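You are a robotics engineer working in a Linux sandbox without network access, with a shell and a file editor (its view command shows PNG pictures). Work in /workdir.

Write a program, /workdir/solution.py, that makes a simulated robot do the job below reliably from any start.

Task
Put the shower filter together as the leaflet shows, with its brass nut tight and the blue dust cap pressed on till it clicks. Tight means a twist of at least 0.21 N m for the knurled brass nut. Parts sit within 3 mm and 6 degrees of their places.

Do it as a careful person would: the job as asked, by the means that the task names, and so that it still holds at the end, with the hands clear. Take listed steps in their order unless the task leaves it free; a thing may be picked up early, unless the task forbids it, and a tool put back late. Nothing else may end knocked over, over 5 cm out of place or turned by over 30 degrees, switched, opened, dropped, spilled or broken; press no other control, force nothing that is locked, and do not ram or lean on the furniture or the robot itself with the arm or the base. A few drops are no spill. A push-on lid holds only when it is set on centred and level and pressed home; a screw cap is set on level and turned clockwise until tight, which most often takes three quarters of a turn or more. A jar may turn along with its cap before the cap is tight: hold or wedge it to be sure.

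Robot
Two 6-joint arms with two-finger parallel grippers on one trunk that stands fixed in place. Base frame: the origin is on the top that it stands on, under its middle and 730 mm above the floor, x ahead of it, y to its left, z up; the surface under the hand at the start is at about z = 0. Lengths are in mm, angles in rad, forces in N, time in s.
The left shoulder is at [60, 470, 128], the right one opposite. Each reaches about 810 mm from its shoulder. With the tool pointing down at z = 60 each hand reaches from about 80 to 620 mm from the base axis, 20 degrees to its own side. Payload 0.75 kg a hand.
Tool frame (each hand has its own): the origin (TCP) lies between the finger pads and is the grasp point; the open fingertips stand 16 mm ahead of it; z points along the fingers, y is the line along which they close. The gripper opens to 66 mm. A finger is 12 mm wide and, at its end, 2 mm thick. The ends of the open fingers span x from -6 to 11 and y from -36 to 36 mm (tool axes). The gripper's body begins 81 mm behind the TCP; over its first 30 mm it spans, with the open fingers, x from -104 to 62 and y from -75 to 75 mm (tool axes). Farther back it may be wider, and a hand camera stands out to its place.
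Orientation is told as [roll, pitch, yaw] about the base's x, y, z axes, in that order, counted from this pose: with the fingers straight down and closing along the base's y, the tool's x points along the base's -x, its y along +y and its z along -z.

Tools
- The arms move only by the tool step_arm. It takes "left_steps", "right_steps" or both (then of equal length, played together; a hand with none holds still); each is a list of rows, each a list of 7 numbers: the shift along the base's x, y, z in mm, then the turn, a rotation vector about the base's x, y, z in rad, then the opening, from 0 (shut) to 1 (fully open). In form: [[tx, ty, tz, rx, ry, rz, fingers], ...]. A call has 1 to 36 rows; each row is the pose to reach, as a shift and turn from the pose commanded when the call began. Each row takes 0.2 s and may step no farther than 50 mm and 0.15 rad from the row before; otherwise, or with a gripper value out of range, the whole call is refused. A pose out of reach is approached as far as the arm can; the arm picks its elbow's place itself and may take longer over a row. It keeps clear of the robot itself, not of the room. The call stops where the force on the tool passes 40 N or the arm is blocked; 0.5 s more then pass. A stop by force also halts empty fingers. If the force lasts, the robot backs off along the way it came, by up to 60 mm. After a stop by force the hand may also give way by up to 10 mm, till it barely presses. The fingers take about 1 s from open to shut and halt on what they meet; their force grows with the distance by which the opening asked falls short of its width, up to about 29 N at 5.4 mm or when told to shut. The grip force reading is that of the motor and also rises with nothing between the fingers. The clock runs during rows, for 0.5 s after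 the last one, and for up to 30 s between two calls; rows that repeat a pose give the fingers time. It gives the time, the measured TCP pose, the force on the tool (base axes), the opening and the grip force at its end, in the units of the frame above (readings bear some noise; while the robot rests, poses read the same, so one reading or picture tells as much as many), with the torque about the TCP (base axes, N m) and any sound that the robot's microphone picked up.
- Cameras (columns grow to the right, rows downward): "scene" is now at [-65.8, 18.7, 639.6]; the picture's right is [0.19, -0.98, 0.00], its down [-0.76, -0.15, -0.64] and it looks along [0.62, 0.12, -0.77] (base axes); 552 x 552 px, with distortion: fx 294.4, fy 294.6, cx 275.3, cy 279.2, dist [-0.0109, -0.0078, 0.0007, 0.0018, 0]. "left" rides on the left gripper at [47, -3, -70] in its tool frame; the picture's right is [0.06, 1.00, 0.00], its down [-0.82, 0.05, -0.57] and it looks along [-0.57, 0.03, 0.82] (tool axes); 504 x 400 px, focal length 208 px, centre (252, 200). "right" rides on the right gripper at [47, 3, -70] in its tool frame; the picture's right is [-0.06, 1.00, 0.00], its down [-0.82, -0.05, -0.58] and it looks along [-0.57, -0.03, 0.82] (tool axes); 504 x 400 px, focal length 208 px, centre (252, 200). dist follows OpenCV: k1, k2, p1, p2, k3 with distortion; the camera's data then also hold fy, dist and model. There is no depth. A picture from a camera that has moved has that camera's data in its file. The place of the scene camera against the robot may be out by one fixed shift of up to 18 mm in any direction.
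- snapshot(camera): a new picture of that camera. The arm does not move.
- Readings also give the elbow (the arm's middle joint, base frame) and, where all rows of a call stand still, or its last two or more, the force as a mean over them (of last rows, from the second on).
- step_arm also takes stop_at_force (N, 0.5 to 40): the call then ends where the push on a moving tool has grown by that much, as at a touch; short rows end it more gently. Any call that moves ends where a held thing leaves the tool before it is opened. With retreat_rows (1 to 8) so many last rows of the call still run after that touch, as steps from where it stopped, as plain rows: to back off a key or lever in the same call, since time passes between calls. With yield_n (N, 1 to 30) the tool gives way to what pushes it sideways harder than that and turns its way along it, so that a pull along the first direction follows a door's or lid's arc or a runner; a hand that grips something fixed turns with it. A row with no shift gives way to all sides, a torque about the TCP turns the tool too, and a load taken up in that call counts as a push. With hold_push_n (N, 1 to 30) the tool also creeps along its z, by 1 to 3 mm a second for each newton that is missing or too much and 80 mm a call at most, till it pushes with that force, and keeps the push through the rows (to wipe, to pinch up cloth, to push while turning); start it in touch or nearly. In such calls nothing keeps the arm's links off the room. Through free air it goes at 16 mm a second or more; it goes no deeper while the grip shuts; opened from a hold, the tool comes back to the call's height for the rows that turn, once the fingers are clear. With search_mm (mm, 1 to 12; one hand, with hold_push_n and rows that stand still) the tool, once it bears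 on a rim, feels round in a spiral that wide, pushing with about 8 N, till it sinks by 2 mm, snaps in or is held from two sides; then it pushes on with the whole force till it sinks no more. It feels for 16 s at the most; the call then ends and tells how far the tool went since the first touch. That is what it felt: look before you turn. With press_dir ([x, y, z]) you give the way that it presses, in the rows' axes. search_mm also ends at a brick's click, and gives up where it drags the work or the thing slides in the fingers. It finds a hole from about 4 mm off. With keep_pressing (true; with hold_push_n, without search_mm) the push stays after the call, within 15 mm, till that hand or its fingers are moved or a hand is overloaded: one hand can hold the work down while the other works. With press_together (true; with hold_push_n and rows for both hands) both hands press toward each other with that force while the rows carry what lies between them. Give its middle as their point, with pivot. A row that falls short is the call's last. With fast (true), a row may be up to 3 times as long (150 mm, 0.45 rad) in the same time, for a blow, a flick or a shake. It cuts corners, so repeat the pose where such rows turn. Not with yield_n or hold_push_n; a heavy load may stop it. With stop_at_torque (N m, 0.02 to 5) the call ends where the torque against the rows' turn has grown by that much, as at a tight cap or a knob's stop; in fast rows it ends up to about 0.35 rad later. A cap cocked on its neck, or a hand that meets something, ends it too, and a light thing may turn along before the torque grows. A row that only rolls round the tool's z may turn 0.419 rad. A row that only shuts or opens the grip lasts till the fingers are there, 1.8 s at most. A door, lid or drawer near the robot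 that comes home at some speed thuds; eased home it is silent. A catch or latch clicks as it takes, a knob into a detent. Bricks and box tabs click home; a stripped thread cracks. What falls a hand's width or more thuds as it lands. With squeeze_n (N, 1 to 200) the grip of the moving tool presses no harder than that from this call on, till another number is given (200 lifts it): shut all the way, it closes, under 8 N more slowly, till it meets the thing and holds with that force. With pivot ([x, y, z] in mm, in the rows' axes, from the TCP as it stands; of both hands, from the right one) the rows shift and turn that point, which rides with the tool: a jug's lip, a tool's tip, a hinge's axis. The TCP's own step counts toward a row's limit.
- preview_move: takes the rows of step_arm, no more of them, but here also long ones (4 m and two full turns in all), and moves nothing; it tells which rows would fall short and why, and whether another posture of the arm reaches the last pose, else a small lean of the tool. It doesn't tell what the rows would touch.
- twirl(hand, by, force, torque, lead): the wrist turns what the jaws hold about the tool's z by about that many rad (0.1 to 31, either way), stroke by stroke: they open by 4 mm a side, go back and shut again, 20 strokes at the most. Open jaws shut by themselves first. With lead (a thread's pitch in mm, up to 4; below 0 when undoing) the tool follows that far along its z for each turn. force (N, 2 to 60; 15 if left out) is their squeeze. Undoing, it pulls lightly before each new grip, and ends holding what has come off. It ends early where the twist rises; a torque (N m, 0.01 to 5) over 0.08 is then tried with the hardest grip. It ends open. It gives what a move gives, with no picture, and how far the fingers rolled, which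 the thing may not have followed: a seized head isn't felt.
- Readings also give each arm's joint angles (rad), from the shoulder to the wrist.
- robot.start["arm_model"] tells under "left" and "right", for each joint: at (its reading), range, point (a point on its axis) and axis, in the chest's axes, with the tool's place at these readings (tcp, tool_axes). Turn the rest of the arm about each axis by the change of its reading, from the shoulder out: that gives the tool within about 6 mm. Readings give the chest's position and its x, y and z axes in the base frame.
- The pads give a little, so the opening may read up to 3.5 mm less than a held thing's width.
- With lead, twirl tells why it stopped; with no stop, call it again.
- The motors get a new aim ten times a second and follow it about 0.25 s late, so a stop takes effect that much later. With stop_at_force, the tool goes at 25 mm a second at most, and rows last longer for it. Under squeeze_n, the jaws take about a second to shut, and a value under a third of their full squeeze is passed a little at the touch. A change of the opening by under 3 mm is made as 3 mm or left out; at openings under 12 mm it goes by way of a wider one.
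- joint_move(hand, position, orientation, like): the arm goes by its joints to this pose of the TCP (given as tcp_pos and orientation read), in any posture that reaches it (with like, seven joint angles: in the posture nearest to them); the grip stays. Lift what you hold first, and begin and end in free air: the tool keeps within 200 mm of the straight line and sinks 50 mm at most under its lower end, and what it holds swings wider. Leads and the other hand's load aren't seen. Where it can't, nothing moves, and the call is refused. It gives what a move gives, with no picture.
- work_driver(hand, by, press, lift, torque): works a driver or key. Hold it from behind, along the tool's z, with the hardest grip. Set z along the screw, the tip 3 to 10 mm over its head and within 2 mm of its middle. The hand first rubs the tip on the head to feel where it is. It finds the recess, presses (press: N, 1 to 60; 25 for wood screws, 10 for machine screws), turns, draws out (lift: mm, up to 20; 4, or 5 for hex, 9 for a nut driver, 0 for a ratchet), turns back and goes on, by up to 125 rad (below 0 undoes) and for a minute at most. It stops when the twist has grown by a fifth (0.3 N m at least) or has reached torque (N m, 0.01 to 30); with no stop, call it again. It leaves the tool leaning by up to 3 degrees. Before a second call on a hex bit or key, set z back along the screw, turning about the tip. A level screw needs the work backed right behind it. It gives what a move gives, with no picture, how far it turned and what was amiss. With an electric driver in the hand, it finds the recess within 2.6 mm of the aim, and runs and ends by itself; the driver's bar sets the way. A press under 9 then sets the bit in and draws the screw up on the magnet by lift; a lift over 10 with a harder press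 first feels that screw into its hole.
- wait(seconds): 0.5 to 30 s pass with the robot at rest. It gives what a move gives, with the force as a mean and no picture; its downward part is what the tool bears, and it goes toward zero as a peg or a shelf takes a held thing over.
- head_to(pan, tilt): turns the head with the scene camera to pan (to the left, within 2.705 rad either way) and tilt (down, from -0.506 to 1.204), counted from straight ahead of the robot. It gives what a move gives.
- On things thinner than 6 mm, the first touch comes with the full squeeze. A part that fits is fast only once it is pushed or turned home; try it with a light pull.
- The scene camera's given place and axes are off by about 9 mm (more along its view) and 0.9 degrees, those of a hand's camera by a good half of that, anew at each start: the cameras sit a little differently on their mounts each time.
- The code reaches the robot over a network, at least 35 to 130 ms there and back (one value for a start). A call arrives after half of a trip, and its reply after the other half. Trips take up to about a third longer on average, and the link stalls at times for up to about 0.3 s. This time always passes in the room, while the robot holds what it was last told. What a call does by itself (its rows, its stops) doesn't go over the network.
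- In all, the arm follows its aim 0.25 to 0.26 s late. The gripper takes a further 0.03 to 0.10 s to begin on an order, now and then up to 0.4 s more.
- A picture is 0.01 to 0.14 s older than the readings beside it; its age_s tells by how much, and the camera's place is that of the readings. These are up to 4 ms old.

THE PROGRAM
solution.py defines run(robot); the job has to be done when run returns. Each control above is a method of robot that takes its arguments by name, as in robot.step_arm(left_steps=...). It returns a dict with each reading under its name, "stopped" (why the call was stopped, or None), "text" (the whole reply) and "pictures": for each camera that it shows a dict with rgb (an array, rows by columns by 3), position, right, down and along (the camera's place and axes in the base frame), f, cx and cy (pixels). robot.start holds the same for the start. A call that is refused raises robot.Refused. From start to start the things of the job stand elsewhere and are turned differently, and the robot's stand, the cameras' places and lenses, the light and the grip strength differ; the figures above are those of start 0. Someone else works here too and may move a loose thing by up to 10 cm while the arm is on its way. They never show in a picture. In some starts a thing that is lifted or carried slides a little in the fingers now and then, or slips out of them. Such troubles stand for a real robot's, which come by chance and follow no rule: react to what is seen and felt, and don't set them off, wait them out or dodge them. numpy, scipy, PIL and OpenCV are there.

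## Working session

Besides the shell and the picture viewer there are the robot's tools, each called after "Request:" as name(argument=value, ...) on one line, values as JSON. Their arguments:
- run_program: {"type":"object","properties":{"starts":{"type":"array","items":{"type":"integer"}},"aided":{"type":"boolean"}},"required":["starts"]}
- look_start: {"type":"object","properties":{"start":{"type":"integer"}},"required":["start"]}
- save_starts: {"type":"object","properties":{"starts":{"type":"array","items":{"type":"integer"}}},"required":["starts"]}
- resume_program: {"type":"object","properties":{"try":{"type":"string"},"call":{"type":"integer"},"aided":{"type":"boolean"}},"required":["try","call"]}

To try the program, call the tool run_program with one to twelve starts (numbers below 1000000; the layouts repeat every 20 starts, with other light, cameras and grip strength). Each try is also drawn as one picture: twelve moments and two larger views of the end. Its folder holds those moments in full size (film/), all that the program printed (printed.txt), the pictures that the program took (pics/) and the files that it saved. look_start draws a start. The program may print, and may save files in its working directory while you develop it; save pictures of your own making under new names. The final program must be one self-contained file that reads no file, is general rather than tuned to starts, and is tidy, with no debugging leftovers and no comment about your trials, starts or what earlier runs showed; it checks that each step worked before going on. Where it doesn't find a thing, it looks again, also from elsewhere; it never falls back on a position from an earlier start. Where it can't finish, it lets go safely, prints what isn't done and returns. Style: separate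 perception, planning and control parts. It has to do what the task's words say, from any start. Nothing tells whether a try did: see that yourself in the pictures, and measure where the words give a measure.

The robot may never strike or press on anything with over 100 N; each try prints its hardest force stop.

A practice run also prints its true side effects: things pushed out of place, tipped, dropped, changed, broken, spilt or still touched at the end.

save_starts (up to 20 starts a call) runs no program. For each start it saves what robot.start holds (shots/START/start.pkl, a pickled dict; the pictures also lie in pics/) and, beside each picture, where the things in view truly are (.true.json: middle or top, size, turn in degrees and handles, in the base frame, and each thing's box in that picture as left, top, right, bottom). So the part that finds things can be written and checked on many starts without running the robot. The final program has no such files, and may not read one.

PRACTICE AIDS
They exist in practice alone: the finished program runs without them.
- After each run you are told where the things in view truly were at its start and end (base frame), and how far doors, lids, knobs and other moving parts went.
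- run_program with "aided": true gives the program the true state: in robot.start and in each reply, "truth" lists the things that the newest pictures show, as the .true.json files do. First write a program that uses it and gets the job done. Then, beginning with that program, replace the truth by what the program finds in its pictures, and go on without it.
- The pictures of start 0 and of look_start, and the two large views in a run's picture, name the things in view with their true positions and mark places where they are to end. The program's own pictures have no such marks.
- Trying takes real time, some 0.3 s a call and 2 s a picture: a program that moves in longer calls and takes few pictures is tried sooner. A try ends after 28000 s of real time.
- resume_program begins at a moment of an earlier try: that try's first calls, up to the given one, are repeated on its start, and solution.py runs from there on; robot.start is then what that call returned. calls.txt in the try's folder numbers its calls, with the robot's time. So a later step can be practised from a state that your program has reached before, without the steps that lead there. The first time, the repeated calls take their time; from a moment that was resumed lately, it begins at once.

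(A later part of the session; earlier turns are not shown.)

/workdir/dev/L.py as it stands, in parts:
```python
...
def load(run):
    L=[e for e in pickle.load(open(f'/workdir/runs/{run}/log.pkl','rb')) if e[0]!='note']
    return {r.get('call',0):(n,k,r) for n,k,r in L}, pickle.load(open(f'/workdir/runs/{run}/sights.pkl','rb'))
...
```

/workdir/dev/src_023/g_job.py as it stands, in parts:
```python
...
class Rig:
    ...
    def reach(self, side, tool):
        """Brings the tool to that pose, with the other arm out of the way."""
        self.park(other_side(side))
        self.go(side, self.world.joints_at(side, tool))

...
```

```bash
cd /workdir; cat src/e_planning.py
```

```text
# ----------------------------------------------------------------------------------------
# Planning
# ----------------------------------------------------------------------------------------

PAD = np.array([2.5, 0.0, 11.0])        # the spot of the finger pads that is set on a part's axis
TIP = np.array([3.0, 0.0, 16.0])        # the middle of the shut fingers' end
TIP_CORNER = np.array([7.5, 0.0, 15.0])  # the spot of a leaning finger that touches first
HOVER = 45.0                            # height above a grip from which the hand looks and comes down
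ENTRY = POST_HEIGHT + 14                # height of a part's underside when it is brought over the post
NUT_GRIP, NUT_GAP = 20.0, 42.0          # the TCP's height above the nut's underside, and the open gap round it
AZIMUTHS = np.arange(24) * np.pi / 12

# Angles between the tool and a part's axis that are tried on a standing, a lying and an upended part.
UPRIGHT_LEANS = np.radians([0, 12, 22, 32, 44, -15, -32])
LYING_LEANS = np.radians([42, 50, 58, 90, -42, -50, -90])
UPENDED_LEANS = np.radians([132, -137])

SHOULDER_SOLIDS = Solid(75, -128, 40), Solid(105, -128, -105)
ARM_SOLIDS = [(2, np.eye(4), Solid(42, 0, 300)), (6, np.eye(4), Solid(36, -215, -105)),
              (6, np.eye(4), Solid(28, -105, -50, 75)), (6, pose_of(-70 * X), Solid(36, -135, -93, 24)),
              (6, pose_of(45 * X), Solid(18, -90, -58)), (6, np.eye(4), Solid(15, -50, 16, 50))]


def hand_points(gap):
    """Points on the hand, in the tool's frame, each with the room it needs: rows of x, y, z, room."""
    tips = np.array([(8, 0, 15), (-1, 0, 16.5), (8, 2.5, 14), (-1, 2.5, 15)])
    roots = np.array([(25, 7, -54), (-27, 7, -54), (25, 30, -50), (-27, 30, -50)])
    share = np.array([0, 0.1, 0.2, 0.35, 0.5, 0.75, 1])[:, None, None]
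    finger = (tips + share * (roots - tips)).reshape(-1, 3) + gap / 2 * Y
    finger = np.c_[finger, 0.05 * (16.5 - finger[:, 2])]
    rail = box_corners((-18, 0, 18), np.linspace(-69, 69, 11), [-87], [10])
    mount = np.r_[box_corners([-98], (-16, 0, 16), (-103, -120), [10]),
                  box_corners((-80, -62, -44), (-16, 0, 16), [-112], [10])]
    camera = np.array([(50, 0, -75, 19), (34, 0, -86, 10)])
    return np.r_[finger, finger * [1, -1, 1, 1], rail, mount, camera]


def without_tips(points):
    return points[points[:, 2] < -5]


def part_points(shape, pose):
    """Points on a part at that pose, in the form of hand_points."""
    body = shape.solids[0]
    heights = np.linspace(0, shape.height, int(shape.height / 20) + 2)
    rings = [body.ring(14, scale, 0, np.full(14, z)) for z in heights for scale in (1, 0.5)[:1 + (z == 0)]]
    points = place(pose, np.concatenate(rings + [np.zeros((1, 3))]))
    return np.c_[points, np.zeros(len(points))]


def leaning(point, lean, spot):
    """The tool with that spot of it at the point; a positive lean dips the camera's side."""
    return pose_of(point, -lean * Y) @ TOOL_DOWN @ pose_of(-spot)


def spun(pose, angles):
    """The pose turned about its own z by these angles, counted from where its y is level."""
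    return pose @ turned(Z, np.arctan2(pose[2, 1], pose[2, 0]) + angles)


def open_gap(shape):
    return min(FULL_GAP, 2 * shape.radius + 16)


def grip_options(shape, pose):
    """The leans, and the heights on the part from best to worst, at which it may be gripped."""
    deepest = min(shape.height - 5, 14)
    if pose[2, 2] > 0.7:
        return UPRIGHT_LEANS, shape.height - np.arange(deepest, -1, -1.5)
    if pose[2, 2] > -0.7:
        return LYING_LEANS, np.array([max(shape.height / 2, shape.height - 30)])
    return UPENDED_LEANS, np.arange(min(deepest, shape.height / 2), 2, -1.5)


@dataclass
class Pick:
    """A way to take a part: the hand, the part's frame, and the tool's pose in that frame."""
    side: str
    frame: np.ndarray
    grip: np.ndarray
    cost: float

    @property
    def tool(self):
        return self.frame @ self.grip

    def adjust(self, shape, pose):
        """Follows the part to a newly seen pose; tells whether that differed only a little."""
        frames = np.concatenate([spun(end, np.radians(np.arange(360))) for end in shape.ends(pose)])
        frame = frames[(frames * self.frame)[:, :3, :3].sum((1, 2)).argmax()]
        change, self.frame = motion_between(self.frame @ shape.middle, frame @ shape.middle), frame
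        return length(change[:3]) < 9 and length(change[3:]) < 0.2


class Planner:
    """Chooses grips, viewpoints and routes that the arms reach and that touch nothing."""

    def __init__(self, world):
        self.world = world

    # Room

    def obstacles(self, side, ignore, drops):
        """(inverse pose, solid or shape, extra room) for everything that the arm must miss."""
        world, other = self.world, other_side(side)
        found = [(np.eye(4), HEAD_POST, 5)]
        found += [(pose, solid, 5) for pose in world.shoulders.values() for solid in SHOULDER_SOLIDS]
        if other not in ignore:
            links = world.links_at(other, world.joints(other))
            found += [(shifted(links[link] @ pose, -drop * Z), solid, 0)
                      for link, pose, solid in ARM_SOLIDS for drop in drops]
        for name in world.located - {*ignore, world.held[side]}:
            room = 10 if name == LEAFLET else 0 if name in world.studied else 12
            found.append((world.pose(name), SHAPES[name], room))
        return [(inverse(pose), solid, room) for pose, solid, room in found]

    def clearance(self, side, joints, points, ignore=(), drops=(0,)):
        """Least free room round hand and forearm at each row of joint angles; negative: a clash.

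        The other arm counts as if lowered by each of the drops.
        """
        links = self.world.links_at(side, joints)
        spots = np.concatenate([place(links[6], points[:, :3]), place(links[6], np.outer([-140, -170, -200], Z)),
                                place(links[2], np.outer([0, 80, 150, 200, 250], Z))], -2)
        room = np.r_[points[:, 3], np.full(8, 42.0)]
        least = (spots[..., 2] - room).min(-1)
        for back, solid, extra in self.obstacles(side, ignore, drops):
            near = solid.distance(place(back, spots[..., ::6, :])).min(-1) < 120
            if near.any():
                free = (solid.distance(place(back, spots[near])) - room).min(-1) - extra
                least[near] = np.minimum(least[near], free)
        return least

    def hand(self, side, gap=None):
        """The hand's points with what it holds, at the given or the present opening."""
        world, name = self.world, self.world.held[side]
        points = hand_points(world.gaps[side] if gap is None else gap)
        return np.r_[points, part_points(SHAPES[name], world.belief.values[name])] if name else points

    def strain(self, side, tools, points, lifts=(0,), least=1.2, ignore=()):
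        """Cost of having the tool at each pose and at these lifts above it; infinite if it can't.

        The other arm is taken to be out of the way by then.
        """
        cost = np.zeros(len(tools))
        for lift in lifts:
            left = np.flatnonzero(np.isfinite(cost))
            joints = self.world.joints_at(side, shifted(tools[left], lift * Z))
            room = joint_room(joints)
            free = np.full(len(left), -99.0)
            free[room > 0] = self.clearance(side, joints[room > 0], points, [*ignore, *SIDES])
            posture = (0.12 * abs(joints[:, 3]) + 0.05 * abs(joints[:, 5]) + 2 * np.clip(0.3 - room, 0, 1)
                       + 0.08 * np.clip(least + 3 + min(lift / 4, 5) - free, 0, 8))
            cost[left] = np.where(free >= least, np.maximum(cost[left], posture), np.inf)
        return cost

    # Taking and placing

    def picks(self, name, pose):
        """The best pick for each hand and lean that has one, the cheapest first."""
        shape, found = SHAPES[name], []
        points = hand_points(open_gap(shape))
        for end in shape.ends(pose):
            if shape.two_ended and end[2, 2] < -0.7:
                continue
            frames, (leans, heights) = spun(end, AZIMUTHS), grip_options(shape, end)
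            for side, lean in itertools.product(SIDES, leans):
                grips = leaning(np.outer(heights, Z), lean, PAD)
                tools = frames[None] @ grips[:, None]
                roll = abs(tools[..., 2, 1])
                sound = (tools[..., 2, 2] < -0.6) & (roll < (0.55 if abs(end[2, 2]) > 0.7 else 0.2))
                cost = np.full(sound.shape, np.inf)
                cost[sound] = self.strain(side, tools[sound], points, (0, HOVER / 2, HOVER), ignore=[name])
                cost += 0.6 * np.linspace(0, 1, len(heights))[:, None] + 0.5 * roll + 0.7 * abs(lean)
                height, azimuth = np.unravel_index(cost.argmin(), cost.shape)
                if np.isfinite(cost.min()):
                    found.append(Pick(side, frames[azimuth], grips[height], cost.min()))
        return sorted(found, key=lambda pick: pick.cost)

    def seating(self, name, side, grip):
        """The best turn of the part on the post for that grip, as its pose at the seat, and the cost."""
        shape, seat = SHAPES[name], SEATS[name]
        frames = self.world.pose(BASE) @ pose_of(seat * Z) @ turned(Z, AZIMUTHS)
        if grip[2, 2] > -0.5:
            return frames[0], np.inf
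        lifts = np.linspace(ENTRY - seat, max(0, POST_HEIGHT - seat - shape.height - 50), 4)
        points = hand_points(open_gap(shape))
        cost = self.strain(side, frames @ grip, points, lifts, -1.5, [name, *self.world.stack])
        return frames[cost.argmin()], cost.min()

    def release_height(self, name, side, frame):
        """How low the hand can bring the held part before the post gets in its way."""
        world, heights = self.world, np.arange(SEATS[name], POST_HEIGHT, 3)[::-1]
        tools = shifted(world.on_post(frame, 0), np.outer(heights, Z)) @ inverse(world.belief.values[name])
        points = without_tips(hand_points(open_gap(SHAPES[name])))
        free = np.isfinite(self.strain(side, tools, points, least=2, ignore=world.stack))
        return heights[max(np.cumprod(free).sum() - 1, 0)]

    def direct(self, name, pose):
        """The best pick from which the same hand can put the part on the post, or None."""
        best, least = None, np.inf
        for pick in self.picks(name, pose):
            if pick.cost < least:
                cost = pick.cost + self.seating(name, pick.side, pick.grip)[1]
                best, least = (pick, cost) if cost < least else (best, least)
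        return best

    def resting_places(self, name, side, grip):
        """Free places where the hand can set the part down, standing if the grip allows; best first."""
        world, shape = self.world, SHAPES[name]
        rests = [np.eye(4), *(pose_of(shape.radius * Z, np.pi / 2 * way) @ inverse(shape.middle) for way in (Y, -Y))]
        rest = rests[0] if grip[2, 2] < -0.6 else min(rests[1:], key=lambda rest: (rest @ grip)[2, 2])
        spots, width = box_corners(np.arange(120, 460, 30), np.arange(-420, 421, 30), [0]), max(shape.radius, shape.height / 2)
        outside = np.array([world.nearest_step(spot)[0] for spot in spots])
        spots[outside < 0, 2] = BOARD_HEIGHT
        free = abs(outside) > width + 15
        for other in world.located - {name, *BOARDS}:
            free &= SHAPES[other].distance(place(inverse(world.pose(other)), spots + 10 * Z)) > width + 50
        poses = (pose_of(spots[free])[:, None] @ turned(Z, AZIMUTHS[::2]) @ rest).reshape(-1, 4, 4)
        poses = poses[RANDOM.permutation(len(poses))[:600]]
        cost = self.strain(side, poses @ grip, hand_points(open_gap(shape)), (0, HOVER), 0.5, [name])
        cost += 0.002 * length(poses[:, :3, 3] - world.centre(BASE))
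        return poses[cost.argsort()[:np.isfinite(cost).sum()]]

    def relay(self, name, side, grip):
        """A resting place from which a new grip takes the part on to the post, or None."""
        return next((pose for pose in self.resting_places(name, side, grip)[:12] if self.direct(name, pose)), None)

    def resting_place(self, name, side):
        """Where to set the held part down: for a new grip if that can be, else anywhere free."""
        grip = self.world.grip(name)
        for pose in (self.relay(name, side, grip), *self.resting_places(name, side, grip)[:1]):
            if pose is not None:
                return pose
        raise Trouble(f"there is no place to set the {name} down")

    def allows(self, name, pick):
        """Whether the pick is still clear of everything."""
        points = hand_points(open_gap(SHAPES[name]))
        return np.isfinite(self.strain(pick.side, pick.tool[None], points, (0, HOVER / 2), -1.5, [name])[0])

    def pick(self, name):
        """How to take the part: straight to the post if that can be, else by way of the table."""
        pose = self.world.pose(name)
        detours = (pick for pick in self.picks(name, pose)[:6] if self.relay(name, pick.side, pick.grip) is not None)
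        pick = self.direct(name, pose) or next(detours, None)
        if not pick:
            raise Trouble(f"neither hand can take the {name} where it is")
        return pick

    # Work on the stack; these poses are in the base's frame

    def holding(self, side):
        """The tool's pose and opening with both fingertips on the base's plate."""
        along_edge = [(30 * -X, skew, 58) for skew in (0, -0.12, 0.12, -0.22, 0.22)]
        on_corner = [(np.array([-31, -31, 0]), np.pi / 4 + skew, 12) for skew in (0, -0.3, 0.3, -0.55, 0.55)]
        options = []
        for rank, (spot, skew, gap) in enumerate(along_edge + on_corner):
            leans = np.array([0.87, 0.8, 0.93])
            tools = (turned(Z, np.arange(4) * np.pi / 2)[:, None] @ pose_of(spot + PLATE_HEIGHT * Z, skew * Z)
                     @ np.array([leaning(0 * Z, lean, TIP_CORNER) for lean in leans])).reshape(-1, 4, 4)
            cost = self.strain(side, self.world.pose(BASE) @ tools, without_tips(hand_points(gap)), (0, 15, 30))
            cost += np.tile(4 * abs(leans - leans[0]), 4) + 0.12 * rank
            options.append((cost.min(), tools[cost.argmin()], gap))
        return self.cheapest(options, "hold the base")

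    def turning(self):
        """The hand that best stands upright over the nut."""
        tools = self.world.pose(BASE) @ pose_of((SEATS[NUT] + NUT_GRIP) * Z) @ turned(Z, AZIMUTHS) @ TOOL_DOWN
        points = without_tips(hand_points(NUT_GAP))
        options = [(self.strain(side, tools, points, (0, 12)).min(), side) for side in SIDES]
        return self.cheapest(options, "stand over the nut")[0]

    def stroke(self, side):
        """The widest range through which the wrist can roll while it holds the nut."""
        rolls, free = np.linspace(-2.3, 2.3, 47), True
        for height in (SEATS[NUT], NUT_TIGHT_HEIGHT):
            joints = self.world.joints_at(side, self.world.pose(BASE) @ pose_of((height + NUT_GRIP) * Z) @ TOOL_DOWN)
            postures = np.c_[np.tile(joints[:5], (len(rolls), 1)), rolls]
            free &= self.clearance(side, postures, without_tips(hand_points(NUT_GAP))) > 3
        stretch = max(np.split(rolls[free], np.flatnonzero(np.diff(np.flatnonzero(free)) > 1) + 1), key=len)
        if len(stretch) < 8:
            raise Trouble("the wrist has no room to turn the nut")
        return stretch[0], stretch[-1]

    def pressing(self):
        """The hand, and its pose with the shut fingertips on the cap."""
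        top, options = (SEATS[CAP] + SHAPES[CAP].height) * Z, []
        for side, lean in itertools.product(SIDES, (0, 0.15, 0.3, 0.45)):
            tools = turned(Z, AZIMUTHS) @ leaning(top, lean, TIP)
            cost = self.strain(side, self.world.pose(BASE) @ tools, without_tips(hand_points(0)), (0, 20)) + lean
            options.append((cost.min(), side, tools[cost.argmin()]))
        return self.cheapest(options, "press on the cap")

    @staticmethod
    def cheapest(options, purpose):
        cost, *choice = min(options, key=lambda option: option[0])
        if not np.isfinite(cost):
            raise Trouble(f"no hand can {purpose}")
        return choice

    # Looking and getting about

    def viewpoint(self, side, point, distance):
        """A pose of the tool, not far from the present one, from which the camera sees the point; or None."""
        tools = np.concatenate([
            pose_of(point) @ turned(Z, AZIMUTHS) @ leaning(0 * Z, lean, np.array([15, 0, away]))
            for lean in (0, 0.2, 0.4, 0.6) for away in (distance, distance + 40, distance + 90)])
        cost = self.strain(side, tools, self.hand(side, FULL_GAP), least=15)
        cost += 0.006 * length(tools[:, :3, 3] - point) + 0.5 * (1 + tools[:, 2, 2])
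        cost += 0.1 * abs(self.world.joints_at(side, tools) - self.world.joints(side)).sum(1)
        return tools[cost.argmin()] if np.isfinite(cost.min()) else None

    def lookout(self, side):
        """Joint angles from which the camera sees the whole post from aside; or None.

        There the hand and its line of sight stay clear of the other arm, even if that goes down.
        """
        point = self.world.centre(BASE) + 90 * Z
        tools = np.concatenate([
            pose_of(point) @ turned(Z, AZIMUTHS) @ leaning(0 * Z, lean, np.array([-25, 0, away]))
            for lean in (0.3, 0.5, 0.7, 0.9) for away in (130, 160, 200, 250)])
        joints, points = self.world.joints_at(side, tools), self.hand(side, FULL_GAP)
        cost = self.strain(side, tools, points, least=15)
        cost += 0.006 * length(tools[:, :3, 3] - point) + 2 * abs(tools[:, 2, 2] + 0.7)
        cost += np.minimum(abs(joints - self.world.joints(side)).max(1), 0.4)
        able, sight = np.isfinite(cost), [(0, 0, 40, 0), (-10, 0, 70, 0)]
        cost[able] += np.where(self.clearance(side, joints[able], np.r_[points, sight], (), (0, 60, 130)) > 20, 0, np.inf)
        return joints[cost.argmin()] if np.isfinite(cost.min()) else None

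    def detours(self, side, joints):
        """Postures above, behind and nearer to the shoulder than the given one."""
        tool = self.world.links_at(side, joints)[-1]
        home = unit((self.world.shoulders[side] - tool)[:3, 3] * [1, 1, 0])
        shifts = [lift * Z + back * home for lift in (0, 30, 70, 130, 200) for back in (0, 60, 140)]
        shifts += [-back * tool[:3, 2] for back in (40, 100)]
        postures = self.world.joints_at(side, shifted(tool, shifts))
        return postures[joint_room(postures) > -0.05]

    def route(self, side, goal):
        """Waypoints in joint angles from the arm's place to the goal, clear of everything."""
        if not joint_room(goal) > -0.15:
            raise Trouble(f"the {side} arm can't reach its goal")
        ends, points = np.array([self.world.joints(side), goal]), self.hand(side)
        end_room = self.clearance(side, ends, points)
        end_spots = self.world.links_at(side, ends)[-1][:, :3, 3]

        def free(path):
            spots = self.world.links_at(side, path)[-1][:, None, :3, 3]
            needed = (end_room - 1.5 + 0.15 * length(spots - end_spots)).min(1)
            return self.clearance(side, path, points) >= np.minimum(needed, 18)

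        vias = np.concatenate([self.detours(side, joints) for joints in (*ends, self.parking(side))])
        stops = np.r_[ends, vias[free(vias)]]
        spans, proven = length(stops[:, None] - stops) + 0.1, set()
        while True:
            onward, route = dijkstra(spans, indices=1, return_predecessors=True)[1], [0]
            while route[-1] != 1:
                route.append(onward[route[-1]])
                if route[-1] < 0:
                    raise Blocked(f"the {side} arm has no clear way")
            for leg in set(itertools.pairwise(route)) - proven:
                first, second = stops[list(leg)]
                if not free(np.linspace(first, second, int(abs(second - first).sum() / 0.06) + 3)).all():
                    spans[leg] = spans[leg[::-1]] = np.inf
                    break
                proven.add(leg)
            else:
                return stops[route[1:]]

    def clear_above(self, side):
        """The tool's pose straight above, where the hand and its load are off the post or the table."""
        world, tool = self.world, self.world.tool(side)
        points = place(tool, self.hand(side)[:, :3])
        near_post = BASE in world.located and length((tool - world.pose(BASE))[:2, 3]) < 22 + 60 * (tool[2, 3] > 120)
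        lifts = np.arange(max((ENTRY + 2 if near_post else HOVER) - points[:, 2].min(), 0), -3, -3)
        tools = shifted(tool, np.outer(lifts, Z))
        return tools[np.argmax(joint_room(world.joints_at(side, tools)) > -0.05)]

    def parking(self, side):
        """Joint angles at which the arm is out of the other's way and out of the head's view."""
        return joints_for(shifted(TOOL_DOWN, [230, np.sign(self.world.shoulders[side][1, 3]) * 15, 120]))
```

```bash
cd /workdir; cat dev/tr.sh dev/L.py dev/rec.py dev/devrun.py dev/resume.py; ls runs/023_start10
```

```text
#!/bin/sh
grep -v '> \(align\|study\|release\|seated\|enter\|fetch\|thread\|grip_nut\)\|study True' /workdir/runs/$1/trace.txt | cut -c1-${2:-150}
# library: from L import *
import sys,pickle,zlib,numpy as np,cv2,functools
sys.path.insert(0,'/workdir'); import solution as S
from solution import *
from PIL import Image
np.set_printoptions(precision=2,suppress=True,linewidth=200)
@functools.lru_cache(3)
def load(run):
    L=[e for e in pickle.load(open(f'/workdir/runs/{run}/log.pkl','rb')) if e[0]!='note']
    return {r.get('call',0):(n,k,r) for n,k,r in L}, pickle.load(open(f'/workdir/runs/{run}/sights.pkl','rb'))
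class _R: start={}
def world(run,call,after=False,k=0):
    return S._load(zlib.decompress(load(run)[1][call][k][6 if after else 5]),_R)
def sight(run,call,after=False,k=0):
    (cam,pic),=load(run)[0][call][2]['pictures'].items()
    return Sight(world(run,call,after,k),cam,pic)
def redo(run,call,k=0):
    s=sight(run,call,k=k); _,name,a,kw,r,*_=load(run)[1][call][k]
    return s,getattr(s,name)(*a,**kw),r
def truth(run,call):
    return {t['name']:t for t in load(run)[0][call][2].get('truth',[])}
def draw(s,zoom=2,crop=None,names=None,size=None,overlay=True):
    v=s.view; im=cv2.resize(v.rgb,None,fx=zoom,fy=zoom,interpolation=cv2.INTER_CUBIC)
    for n in (names or s.world.located) if overlay else ():
        pose=s.from_base()@s.world.pose(n)
        if (pose@SHAPES[n].middle)[2,3]<20: continue
        pts,_=s.matcher(n).outline(pose)
        for p in v.project(place(pose,pts)) if len(pts) else ():
            cv2.circle(im,tuple(int(x) for x in np.rint((p+.5)*zoom-.5)),1 if zoom>2 else 0,(255,0,0) if n!=BASE else (0,255,0),-1)
    if crop is not None:
        c=v.project(place(s.from_base(),np.array(crop[0],float))[0]); h=crop[1]
        im=cv2.getRectSubPix(im,(int(2*h*zoom),)*2,tuple(float(x) for x in c*zoom))
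    if s.camera!='scene': im=im[::-1,::-1]
    return np.ascontiguousarray(im)
def show(ims,cols=2,out='/tmp/s.png'):
    h=max(i.shape[0] for i in ims);w=max(i.shape[1] for i in ims);cols=min(cols,len(ims))
    W=np.zeros((h*-(-len(ims)//cols),w*cols,3),np.uint8)
    for k,i in enumerate(ims): W[k//cols*h:k//cols*h+i.shape[0],k%cols*w:k%cols*w+i.shape[1]]=i
    Image.fromarray(W).save(out)
def steps(r,k0,k1,name=None):
    C,Sg=load(r);w=None
    for k in range(k0,k1):
        n,kw,rep=C[k]
        if n=='step_arm':
            s='left' if 'left_steps' in kw else 'right'
            if w: w.note(rep)
            print(k,s[0],len(kw[s+'_steps']),w.from_post(name).round(1) if w and name else rep[s+'_tcp_pos'],(np.delete(rep[s+'_joint angles'],2)*1e3).astype(int),np.rint(rep[s+'_force']).astype(int),rep['stopped'] or '')
        elif k in Sg:
            a=world(r,k);w=world(r,k,1)
            print(k,'look',kw['camera'][0],*([a.from_post(name).round(1),w.from_post(name).round(1),name in (Sg[k][0][4] or ()) if not isinstance(Sg[k][0][4],(bool,np.bool_)) else Sg[k][0][4]] if name else []),'B' if isinstance(Sg[k][0][4],set) and BASE in Sg[k][0][4] else '-')
TN={BASE:'filter base',SIEVE:'sieve disc',WHITE:'white felt cartridge',BLACK:'black carbon cartridge',ORANGE:'orange mineral cartridge',SLEEVE:'clear filter sleeve',TOP:'chrome filter top',NUT:'knurled brass nut',CAP:'blue dust cap'}
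def true_rel(run,call,name):
    T=truth(run,call)
    if TN[BASE] not in T or TN[name] not in T: return None
    b=T[TN[BASE]]; axis=np.array(b['centre'])-3*heading(np.radians(b['yaw'])); axis[2]-=83
    return np.array(T[TN[name]]['centre'])-axis, b['tilt'], T[TN[name]]['tilt']
def est_rel(w,name):
    return w.centre(name)-place(w.pose(BASE),np.array([0,0,w.centre(name)[2]-w.pose(BASE)[2,3]]))[0]*[1,1,0]-w.pose(BASE)[2,3]*Z

# ---- development recorder ----
import pickle as _pk, io as _io, base64 as _b64, zlib as _zl
class _Rec:
    def __init__(self, robot):
        self._r = robot; self.Refused = robot.Refused; self.start = robot.start; self.calls = 0; self.states = {}; self.sights = {}
        self.log = [('start', {}, self._strip(robot.start))]
    def _strip(self, r):
        r = dict(r)
        r['pictures'] = {c: dict(p) for c, p in r.get('pictures', {}).items()}
        return r
    def __getattr__(self, name):
        if name.startswith('_'): raise AttributeError(name)
        f = getattr(self._r, name)
        def call(**kw):
            r = f(**kw)
            self.calls += 1
            self.log.append((name, kw, dict(self._strip(r), call=self.calls)))
            return r
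        return call
    def note(self, *a):
        self.log.append(('note', a, None))
    def keep(self, label, job):
        self.states[label] = (self.calls, _dump(job))
    def save(self):
        _pk.dump(self.log, open('log.pkl', 'wb'))
        _pk.dump(self.states, open('states.pkl', 'wb'))
        _pk.dump(self.sights, open('sights.pkl', 'wb'))
def _dump(job):
    class P(_pk.Pickler):
        def persistent_id(s, o):
            if isinstance(o, _Rec): return 'robot'
            if isinstance(o, dict) and 'stopped' in o and 'pictures' in o and o['pictures']: return 'reading'
            if isinstance(o, type) and globals().get(o.__name__) is o and o.__module__ == __name__: return 'class ' + o.__name__
    f = _io.BytesIO(); P(f, 4).dump(job); return f.getvalue()
def _load(data, robot):
    class U(_pk.Unpickler):
        def persistent_load(s, k): return robot if k == 'robot' else robot.start if k == 'reading' else globals()[k[6:]]
    return U(_io.BytesIO(data)).load()

np.set_printoptions(precision=1, suppress=True, linewidth=200)
import functools as _ft, traceback as _tb, time as _tm
_LINES=[];_T=[];_M=[]
def _say(robot,*a):
    _LINES.append(f"[{robot.calls}] "+' '.join(str(x) for x in a))
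def _instrument(robot):
    init=Trouble.__init__
    def tinit(self,*a):
        init(self,*a); _say(robot,'TROUBLE',*a); _T.append(f'{robot.calls}:'+(str(a[0])[4:64] if a[0] not in _M else '"')); _M[:]=a
    Trouble.__init__=tinit
    def logged(name):
        f=getattr(Sight,name)
        def g(self,*a,**k):
            if getattr(self,'_in',0): return f(self,*a,**k)
            before=_zl.compress(_dump(self.world),1); self._in=1
            try: r=f(self,*a,**k)
            finally: self._in=0
            robot.sights.setdefault(robot.calls,[]).append((self.camera,name,a,k,r,before,_zl.compress(_dump(self.world),1)))
            return r
        setattr(Sight,name,g)
    for name in ('review','find','find_on_post'): logged(name)
    def wrap(cls,name,after=None,keep=False):
        f=getattr(cls,name)
        def g(self,*a,**k):
            if keep: robot.keep(f"{name}_{'_'.join(str(x).split()[-1 if x in (NUT,CAP,TOP,SLEEVE) else 0] for x in a if isinstance(x,str))}_{robot.calls}",self)
            _say(robot,'>',name,*[x for x in a if isinstance(x,(str,float))])
            r=f(self,*a,**k)
            if after: _say(robot,'  ',name,*after(self,r,*a))
            return r
        g.__name__=name; g.__qualname__=f.__qualname__
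        setattr(cls,name,g)
    D=np.array([1,1,1,57.3,57.3,57.3])
    wrap(Job,'mount',keep=True); wrap(Job,'tighten',keep=True); wrap(Job,'press_cap',keep=True)
    wrap(Job,'fetch',lambda j,r,n:(r,j.world.gaps[r],'lean',round(np.degrees(np.arccos(-j.world.grip(n)[2,2]))),'grip',j.world.grip(n)[:3,3]))
    wrap(Job,'thread',keep=True); wrap(Job,'set_down'); wrap(Job,'align',lambda j,r,n,e,f,h,g:(len(e),g[:2],motion_between(j.world.on_post(f,h),j.world.pose(n))*D)); wrap(Job,'enter',lambda j,r,n,*a:(j.world.from_post(n),)); wrap(Job,'hold_base'); wrap(Rig,'study',lambda j,r,*a:(r,))
    wrap(Job,'seated',lambda j,r,n,s:(n,r,j.world.from_post(n)-SEATS[n]*Z))
    wrap(Job,'grip_nut',lambda j,r,s,a:(a,round(r,1),j.world.gaps[s],j.arms[s].reading[s+'_grasp_force']))
    wrap(Planner,'release_height',lambda p,r,n,*a:(round(r-SEATS[n]),))
    roll=Arm.roll
    def rl(self,*a,**k):
        try: roll(self,*a,**k)
        finally:
            if not self.opening: _LINES[-1]+=f' {self.twist:.2f}'+'!'*bool(self.reading['stopped'])
    Arm.roll=rl
    loosen=World.loosen
    def lo(self,name,sigma):
        if sigma is SHOVED or sigma is SLID: _say(robot,'   slack',name)
        loosen(self,name,sigma)
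    World.loosen=lo
    press=Arm.press
    def pr(self,force,keep=False):
        press(self,force,keep); _say(robot,'   press',force,self.reading[self.side+'_force'],self.sounds)
    Arm.press=pr
_run=run
def _go(robot,body):
    _instrument(robot); t=_tm.process_time()
    try: body()
    except Exception:
        _LINES.append(_tb.format_exc()); print(_tb.format_exc()[-600:])
    finally:
        last=[r for n,k,r in robot.log if r and 'time' in r][-1]
        print(*_T,'cpu',round(_tm.process_time()-t))
        open('trace.txt','w').write('\n'.join(_LINES)); robot.save()
def run(robot):
    robot=_Rec(robot)
    _go(robot,lambda:_run(robot))
# usage: resume.py run label -> builds solution.py that loads the state and goes on with the job's steps
import sys,pickle,base64,zlib,glob
run,label=sys.argv[1:3]
st=pickle.load(open(f'/workdir/runs/{run}/states.pkl','rb'))
if label not in st: print(list(st));sys.exit()
calls,data=st[label]
s=''.join(open(f).read() for f in sorted(glob.glob('/workdir/src/[a-h]_*.py')))+open('/workdir/dev/rec.py').read()+open('/workdir/dev/devrun.py').read()
s+=f'''
_STATE={base64.b64encode(zlib.compress(data))!r}
def run(robot):
    robot=_Rec(robot);robot.calls={calls}
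    def body():
        job=_load(_zl.decompress(_b64.b64decode(_STATE)),robot)
        {sys.argv[3] if len(sys.argv)>3 else 'job.run(); job.persist(job.stand_clear)'}
    _go(robot,body)
'''
open('/workdir/solution.py','w').write(s);print('resume',run,'call',calls)
calls.txt
film
film.png
log.pkl
pics
printed.txt
sights.pkl
solution.py
states.pkl
trace.txt
```

```bash
cd /workdir; head -40 runs/023_start10/trace.txt | cut -c1-160; cd dev; OMP_NUM_THREADS=1 python3 -c "
from L import *
C,_=load('023_start10')
for k in range(120,140):
    n,kw,r=C[k]
    if n=='step_arm':
        s='left' if 'left_steps' in kw else 'right'
        print(k,s,len(kw[s+'_steps']),r[s+'_tcp_pos'],r[s+'_orientation'],r[s+'_joint angles'],r['stopped'])
print(C[132][2]['text'])
print(C[0][2]['arm_model']['left']['range'])
"
```

```text
[3] > study filter base left
[5]    study True
[5] > study sieve disc left
[7]    study True
[7] > study black cartridge left
[9]    study True
[9] > study filter base right
[12]    study True
[12] > study clear sleeve right
[14]    study True
[14] > study blue cap right
[16]    study True
[16] > mount sieve disc
[16] > fetch sieve disc
[26]    fetch left 42.5 lean 1 grip [ 2.4 -0.1 19. ]
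[26] > thread sieve disc left
[30] > enter sieve disc 166.0
[30] > align sieve disc 166.0
[39]    slack filter base
[75]    align 2 [0. 0.] [-1.1 -0.1  1.3  2.1 -1.1 -2.7]
[81] > align sieve disc 166.0
[87]    align 2 [0. 0.] [-0.7 -0.   5.2  0.3 -1.   1.1]
[90]    slack sieve disc
[90]    enter [ -0.4   0.2 158.7]
[90] > release_height sieve disc left
[90]    release_height 36
[93] > seated sieve disc
[94]    seated sieve disc True [0.1 0.  0.7]
[94] > mount white cartridge
[94] > fetch white cartridge
[107]    fetch left 41.9 lean 1 grip [ 2.7  0.2 21.6]
[107] > thread white cartridge left
[111] > enter white cartridge 166.0
[111] > align white cartridge 166.0
[120]    align 2 [0. 0.] [-0.6 -0.   9.1  0.2  0.8 -0.9]
[123]    slack white cartridge
[123]    enter [ -0.   -0.  158.2]
[123] > release_height white cartridge left
[123]    release_height 24
[126] > seated white cartridge
121 left 10 [239.6, 126.6, 179.8] [-0.03, 0.04, -1.206] [1.077, 0.133, 0.0, 1.566, 0.024, 1.487, -0.131] None
124 left 14 [238.8, 129.2, 94.7] [-0.035, -0.075, -1.189] [1.065, 0.131, 0.0, 1.868, 0.051, 1.075, -0.148] None
125 left 2 [239.6, 128.4, 94.4] [-0.033, -0.078, -1.182] [1.065, 0.129, 0.0, 1.868, 0.049, 1.07, -0.141] None
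126 left 12 [238.9, 128.4, 198.3] [-0.035, -0.075, -1.192] [1.066, 0.044, 0.0, 1.62, 0.045, 1.408, -0.134] None
128 left 2 [238.9, 128.4, 198.8] [-0.035, -0.077, -1.192] [1.065, 0.044, 0.0, 1.618, 0.045, 1.41, -0.134] None
129 right 31 [288.6, -484.8, 245.6] [0.002, 0.003, 0.005] [-0.066, -0.426, 0.0, 1.93, 0.002, 1.641, -0.07] None
130 left 25 [222.4, 455.9, 69.1] [-0.002, -0.014, -1.093] [0.072, -0.524, 0.0, 2.615, 0.014, 1.047, -1.03] None
132 left 8 [221.3, 455.7, 57.1] [-0.016, -0.01, -1.091] [0.07, -0.487, 0.0, 2.635, 0.019, 1.0, -1.031] None
133 left 4 [223.8, 456.2, 61.3] [-0.019, -0.009, -1.085] [0.065, -0.483, 0.0, 2.62, 0.019, 1.019, -1.031] None
134 left 2 [223.8, 456.0, 61.3] [-0.019, -0.009, -1.085] [0.065, -0.483, 0.0, 2.618, 0.019, 1.019, -1.031] None
135 left 7 [224.2, 455.7, 66.2] [-0.009, -0.016, -0.957] [0.066, -0.508, 0.0, 2.615, 0.019, 1.031, -0.901] None
137 left 8 [223.0, 455.4, 50.1] [-0.012, -0.012, -0.958] [0.068, -0.463, 0.0, 2.651, 0.021, 0.956, -0.902] None
138 left 5 [223.8, 455.4, 60.0] [-0.021, 0.002, -0.953] [0.077, -0.475, 0.0, 2.618, 0.012, 1.018, -0.885] None
139 left 2 [224.0, 455.4, 60.1] [-0.021, 0.002, -0.953] [0.077, -0.475, 0.0, 2.618, 0.012, 1.018, -0.885] None
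time: 257.6
left_tcp_pos: [221.3, 455.7, 57.1]
left_orientation: [-0.016, -0.01, -1.091]
left_force: [-0.8, -0.7, 6.2]
left_torque: [0.09, 0.3, -0.06]
left_finger_gap: 58.9
left_grasp_force: 0.1
left_joint angles: [0.07, -0.487, 0.0, 2.635, 0.019, 1.0, -1.031]
left_elbow: [-27.0, 476.0, 421.0]
left hand out of reach, approached as far as the arm can: row 4 (row 4: the arm would meet the robot's body; short by 8.0 mm and 0.0 rad)
right_tcp_pos: [288.6, -485.0, 245.5]
right_orientation: [0.002, 0.003, 0.004]
right_force: [-0.2, -0.2, 0.1]
right_torque: [0.03, 0.01, 0.01]
right_finger_gap: 66.0
right_grasp_force: 0.0
right_joint angles: [-0.066, -0.426, 0.0, 1.932, 0.002, 1.641, -0.07]
right_elbow: [-8.9, -465.0, 426.1]
left joints allow a turn about the tool's z of: [1.92, -4.014]
chest position: [-0.1, 0.1, 128.0]
chest axes: [[1.0, 0.0, 0.0], [0.0, 1.0, 0.0], [0.0, 0.0, 1.0]]
head pan, tilt: [0.251, 1.194]
[[-3.05433, 3.05433], [-1.81514, 1.22173], [0.0, 0.0], [0.03491, 3.10669], [-3.05433, 3.05433], [-1.8326, 2.19911], [-3.05433, 3.05433]]
```

```bash
cd /workdir/dev; OMP_NUM_THREADS=1 python3 -c "
import pickle,glob,numpy as np,re
np.set_printoptions(precision=2,suppress=True,linewidth=200)
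for d in sorted(glob.glob('../runs/02[0-3]_*')):
    try: L=[e for e in pickle.load(open(d+'/log.pkl','rb')) if e[0]!='note']
    except Exception as e: print(d,e); continue
    n=0
    for name,kw,r in L:
        t=r.get('text','')
        m=re.search(r'(left|right) hand out of reach.*',t)
        if m and n<4:
            n+=1; s=m.group(1)
            print(d[8:],r.get('call'),r[s+'_tcp_pos'],r[s+'_orientation'],np.delete(r[s+'_joint angles'],2),m.group(0)[55:200])
"; cat reach2.py | head -40
```

```text
023_start10 132 [221.3, 455.7, 57.1] [-0.016, -0.01, -1.091] [ 0.07 -0.49  2.63  0.02  1.   -1.03] n: row 4 (row 4: the arm would meet the robot's body; short by 8.0 mm and 0.0 rad)
023_start10 137 [223.0, 455.4, 50.1] [-0.012, -0.012, -0.958] [ 0.07 -0.46  2.65  0.02  0.96 -0.9 ] n: row 5 (row 5: the arm would meet the robot's body; short by 7.0 mm and 0.0 rad)
023_start10 142 [224.4, 454.7, 47.7] [-0.007, -0.008, -0.936] [ 0.08 -0.45  2.65  0.01  0.94 -0.87] n: row 5 (row 5: the arm would meet the robot's body; short by 4.0 mm and 0.0 rad)
023_start10 147 [223.4, 455.9, 53.6] [-0.009, -0.009, -1.079] [ 0.07 -0.47  2.64  0.01  0.98 -1.01] n: row 4 (row 4: the arm would meet the robot's body; short by 5.0 mm and 0.0 rad)
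023_start11 1085 [387.6, 72.8, 213.8] [0.047, -0.1, 1.409] [ 0.9   0.87  0.23 -0.05  2.14  2.28] n: row 1 (row 1: joint 5 at its end (1 is at the shoulder); short by 10.0 mm and 0.0 rad)
import sys;sys.path.insert(0,'/workdir/dev')
from reach import *
np.set_printoptions(precision=2,suppress=True)
for n in range(20):
    w,p=world_of(n)
    for k in list(SEATS)[:7]:
        w.put(k,w.pose(BASE)@pose_of(SEATS[k]*Z),FLAT,BASE);w.stack.append(k);w.studied.add(k)
    o=[]
    for s in SIDES:
        t,c=p.holding(s);j=w.joints_at(s,w.pose(BASE)@t)
        jv=[w.joints_at(s,w.pose(BASE)@pose_of(z*Z)@TOOL_DOWN)[2] for z in (160,200)]
        o.append(f"{s[0]} vert elbow {np.array(jv)} hold {c:.2f} lean {np.degrees(np.arccos(-t[2,2])):.0f} {j}")
    print(n,' | '.join(o))
```

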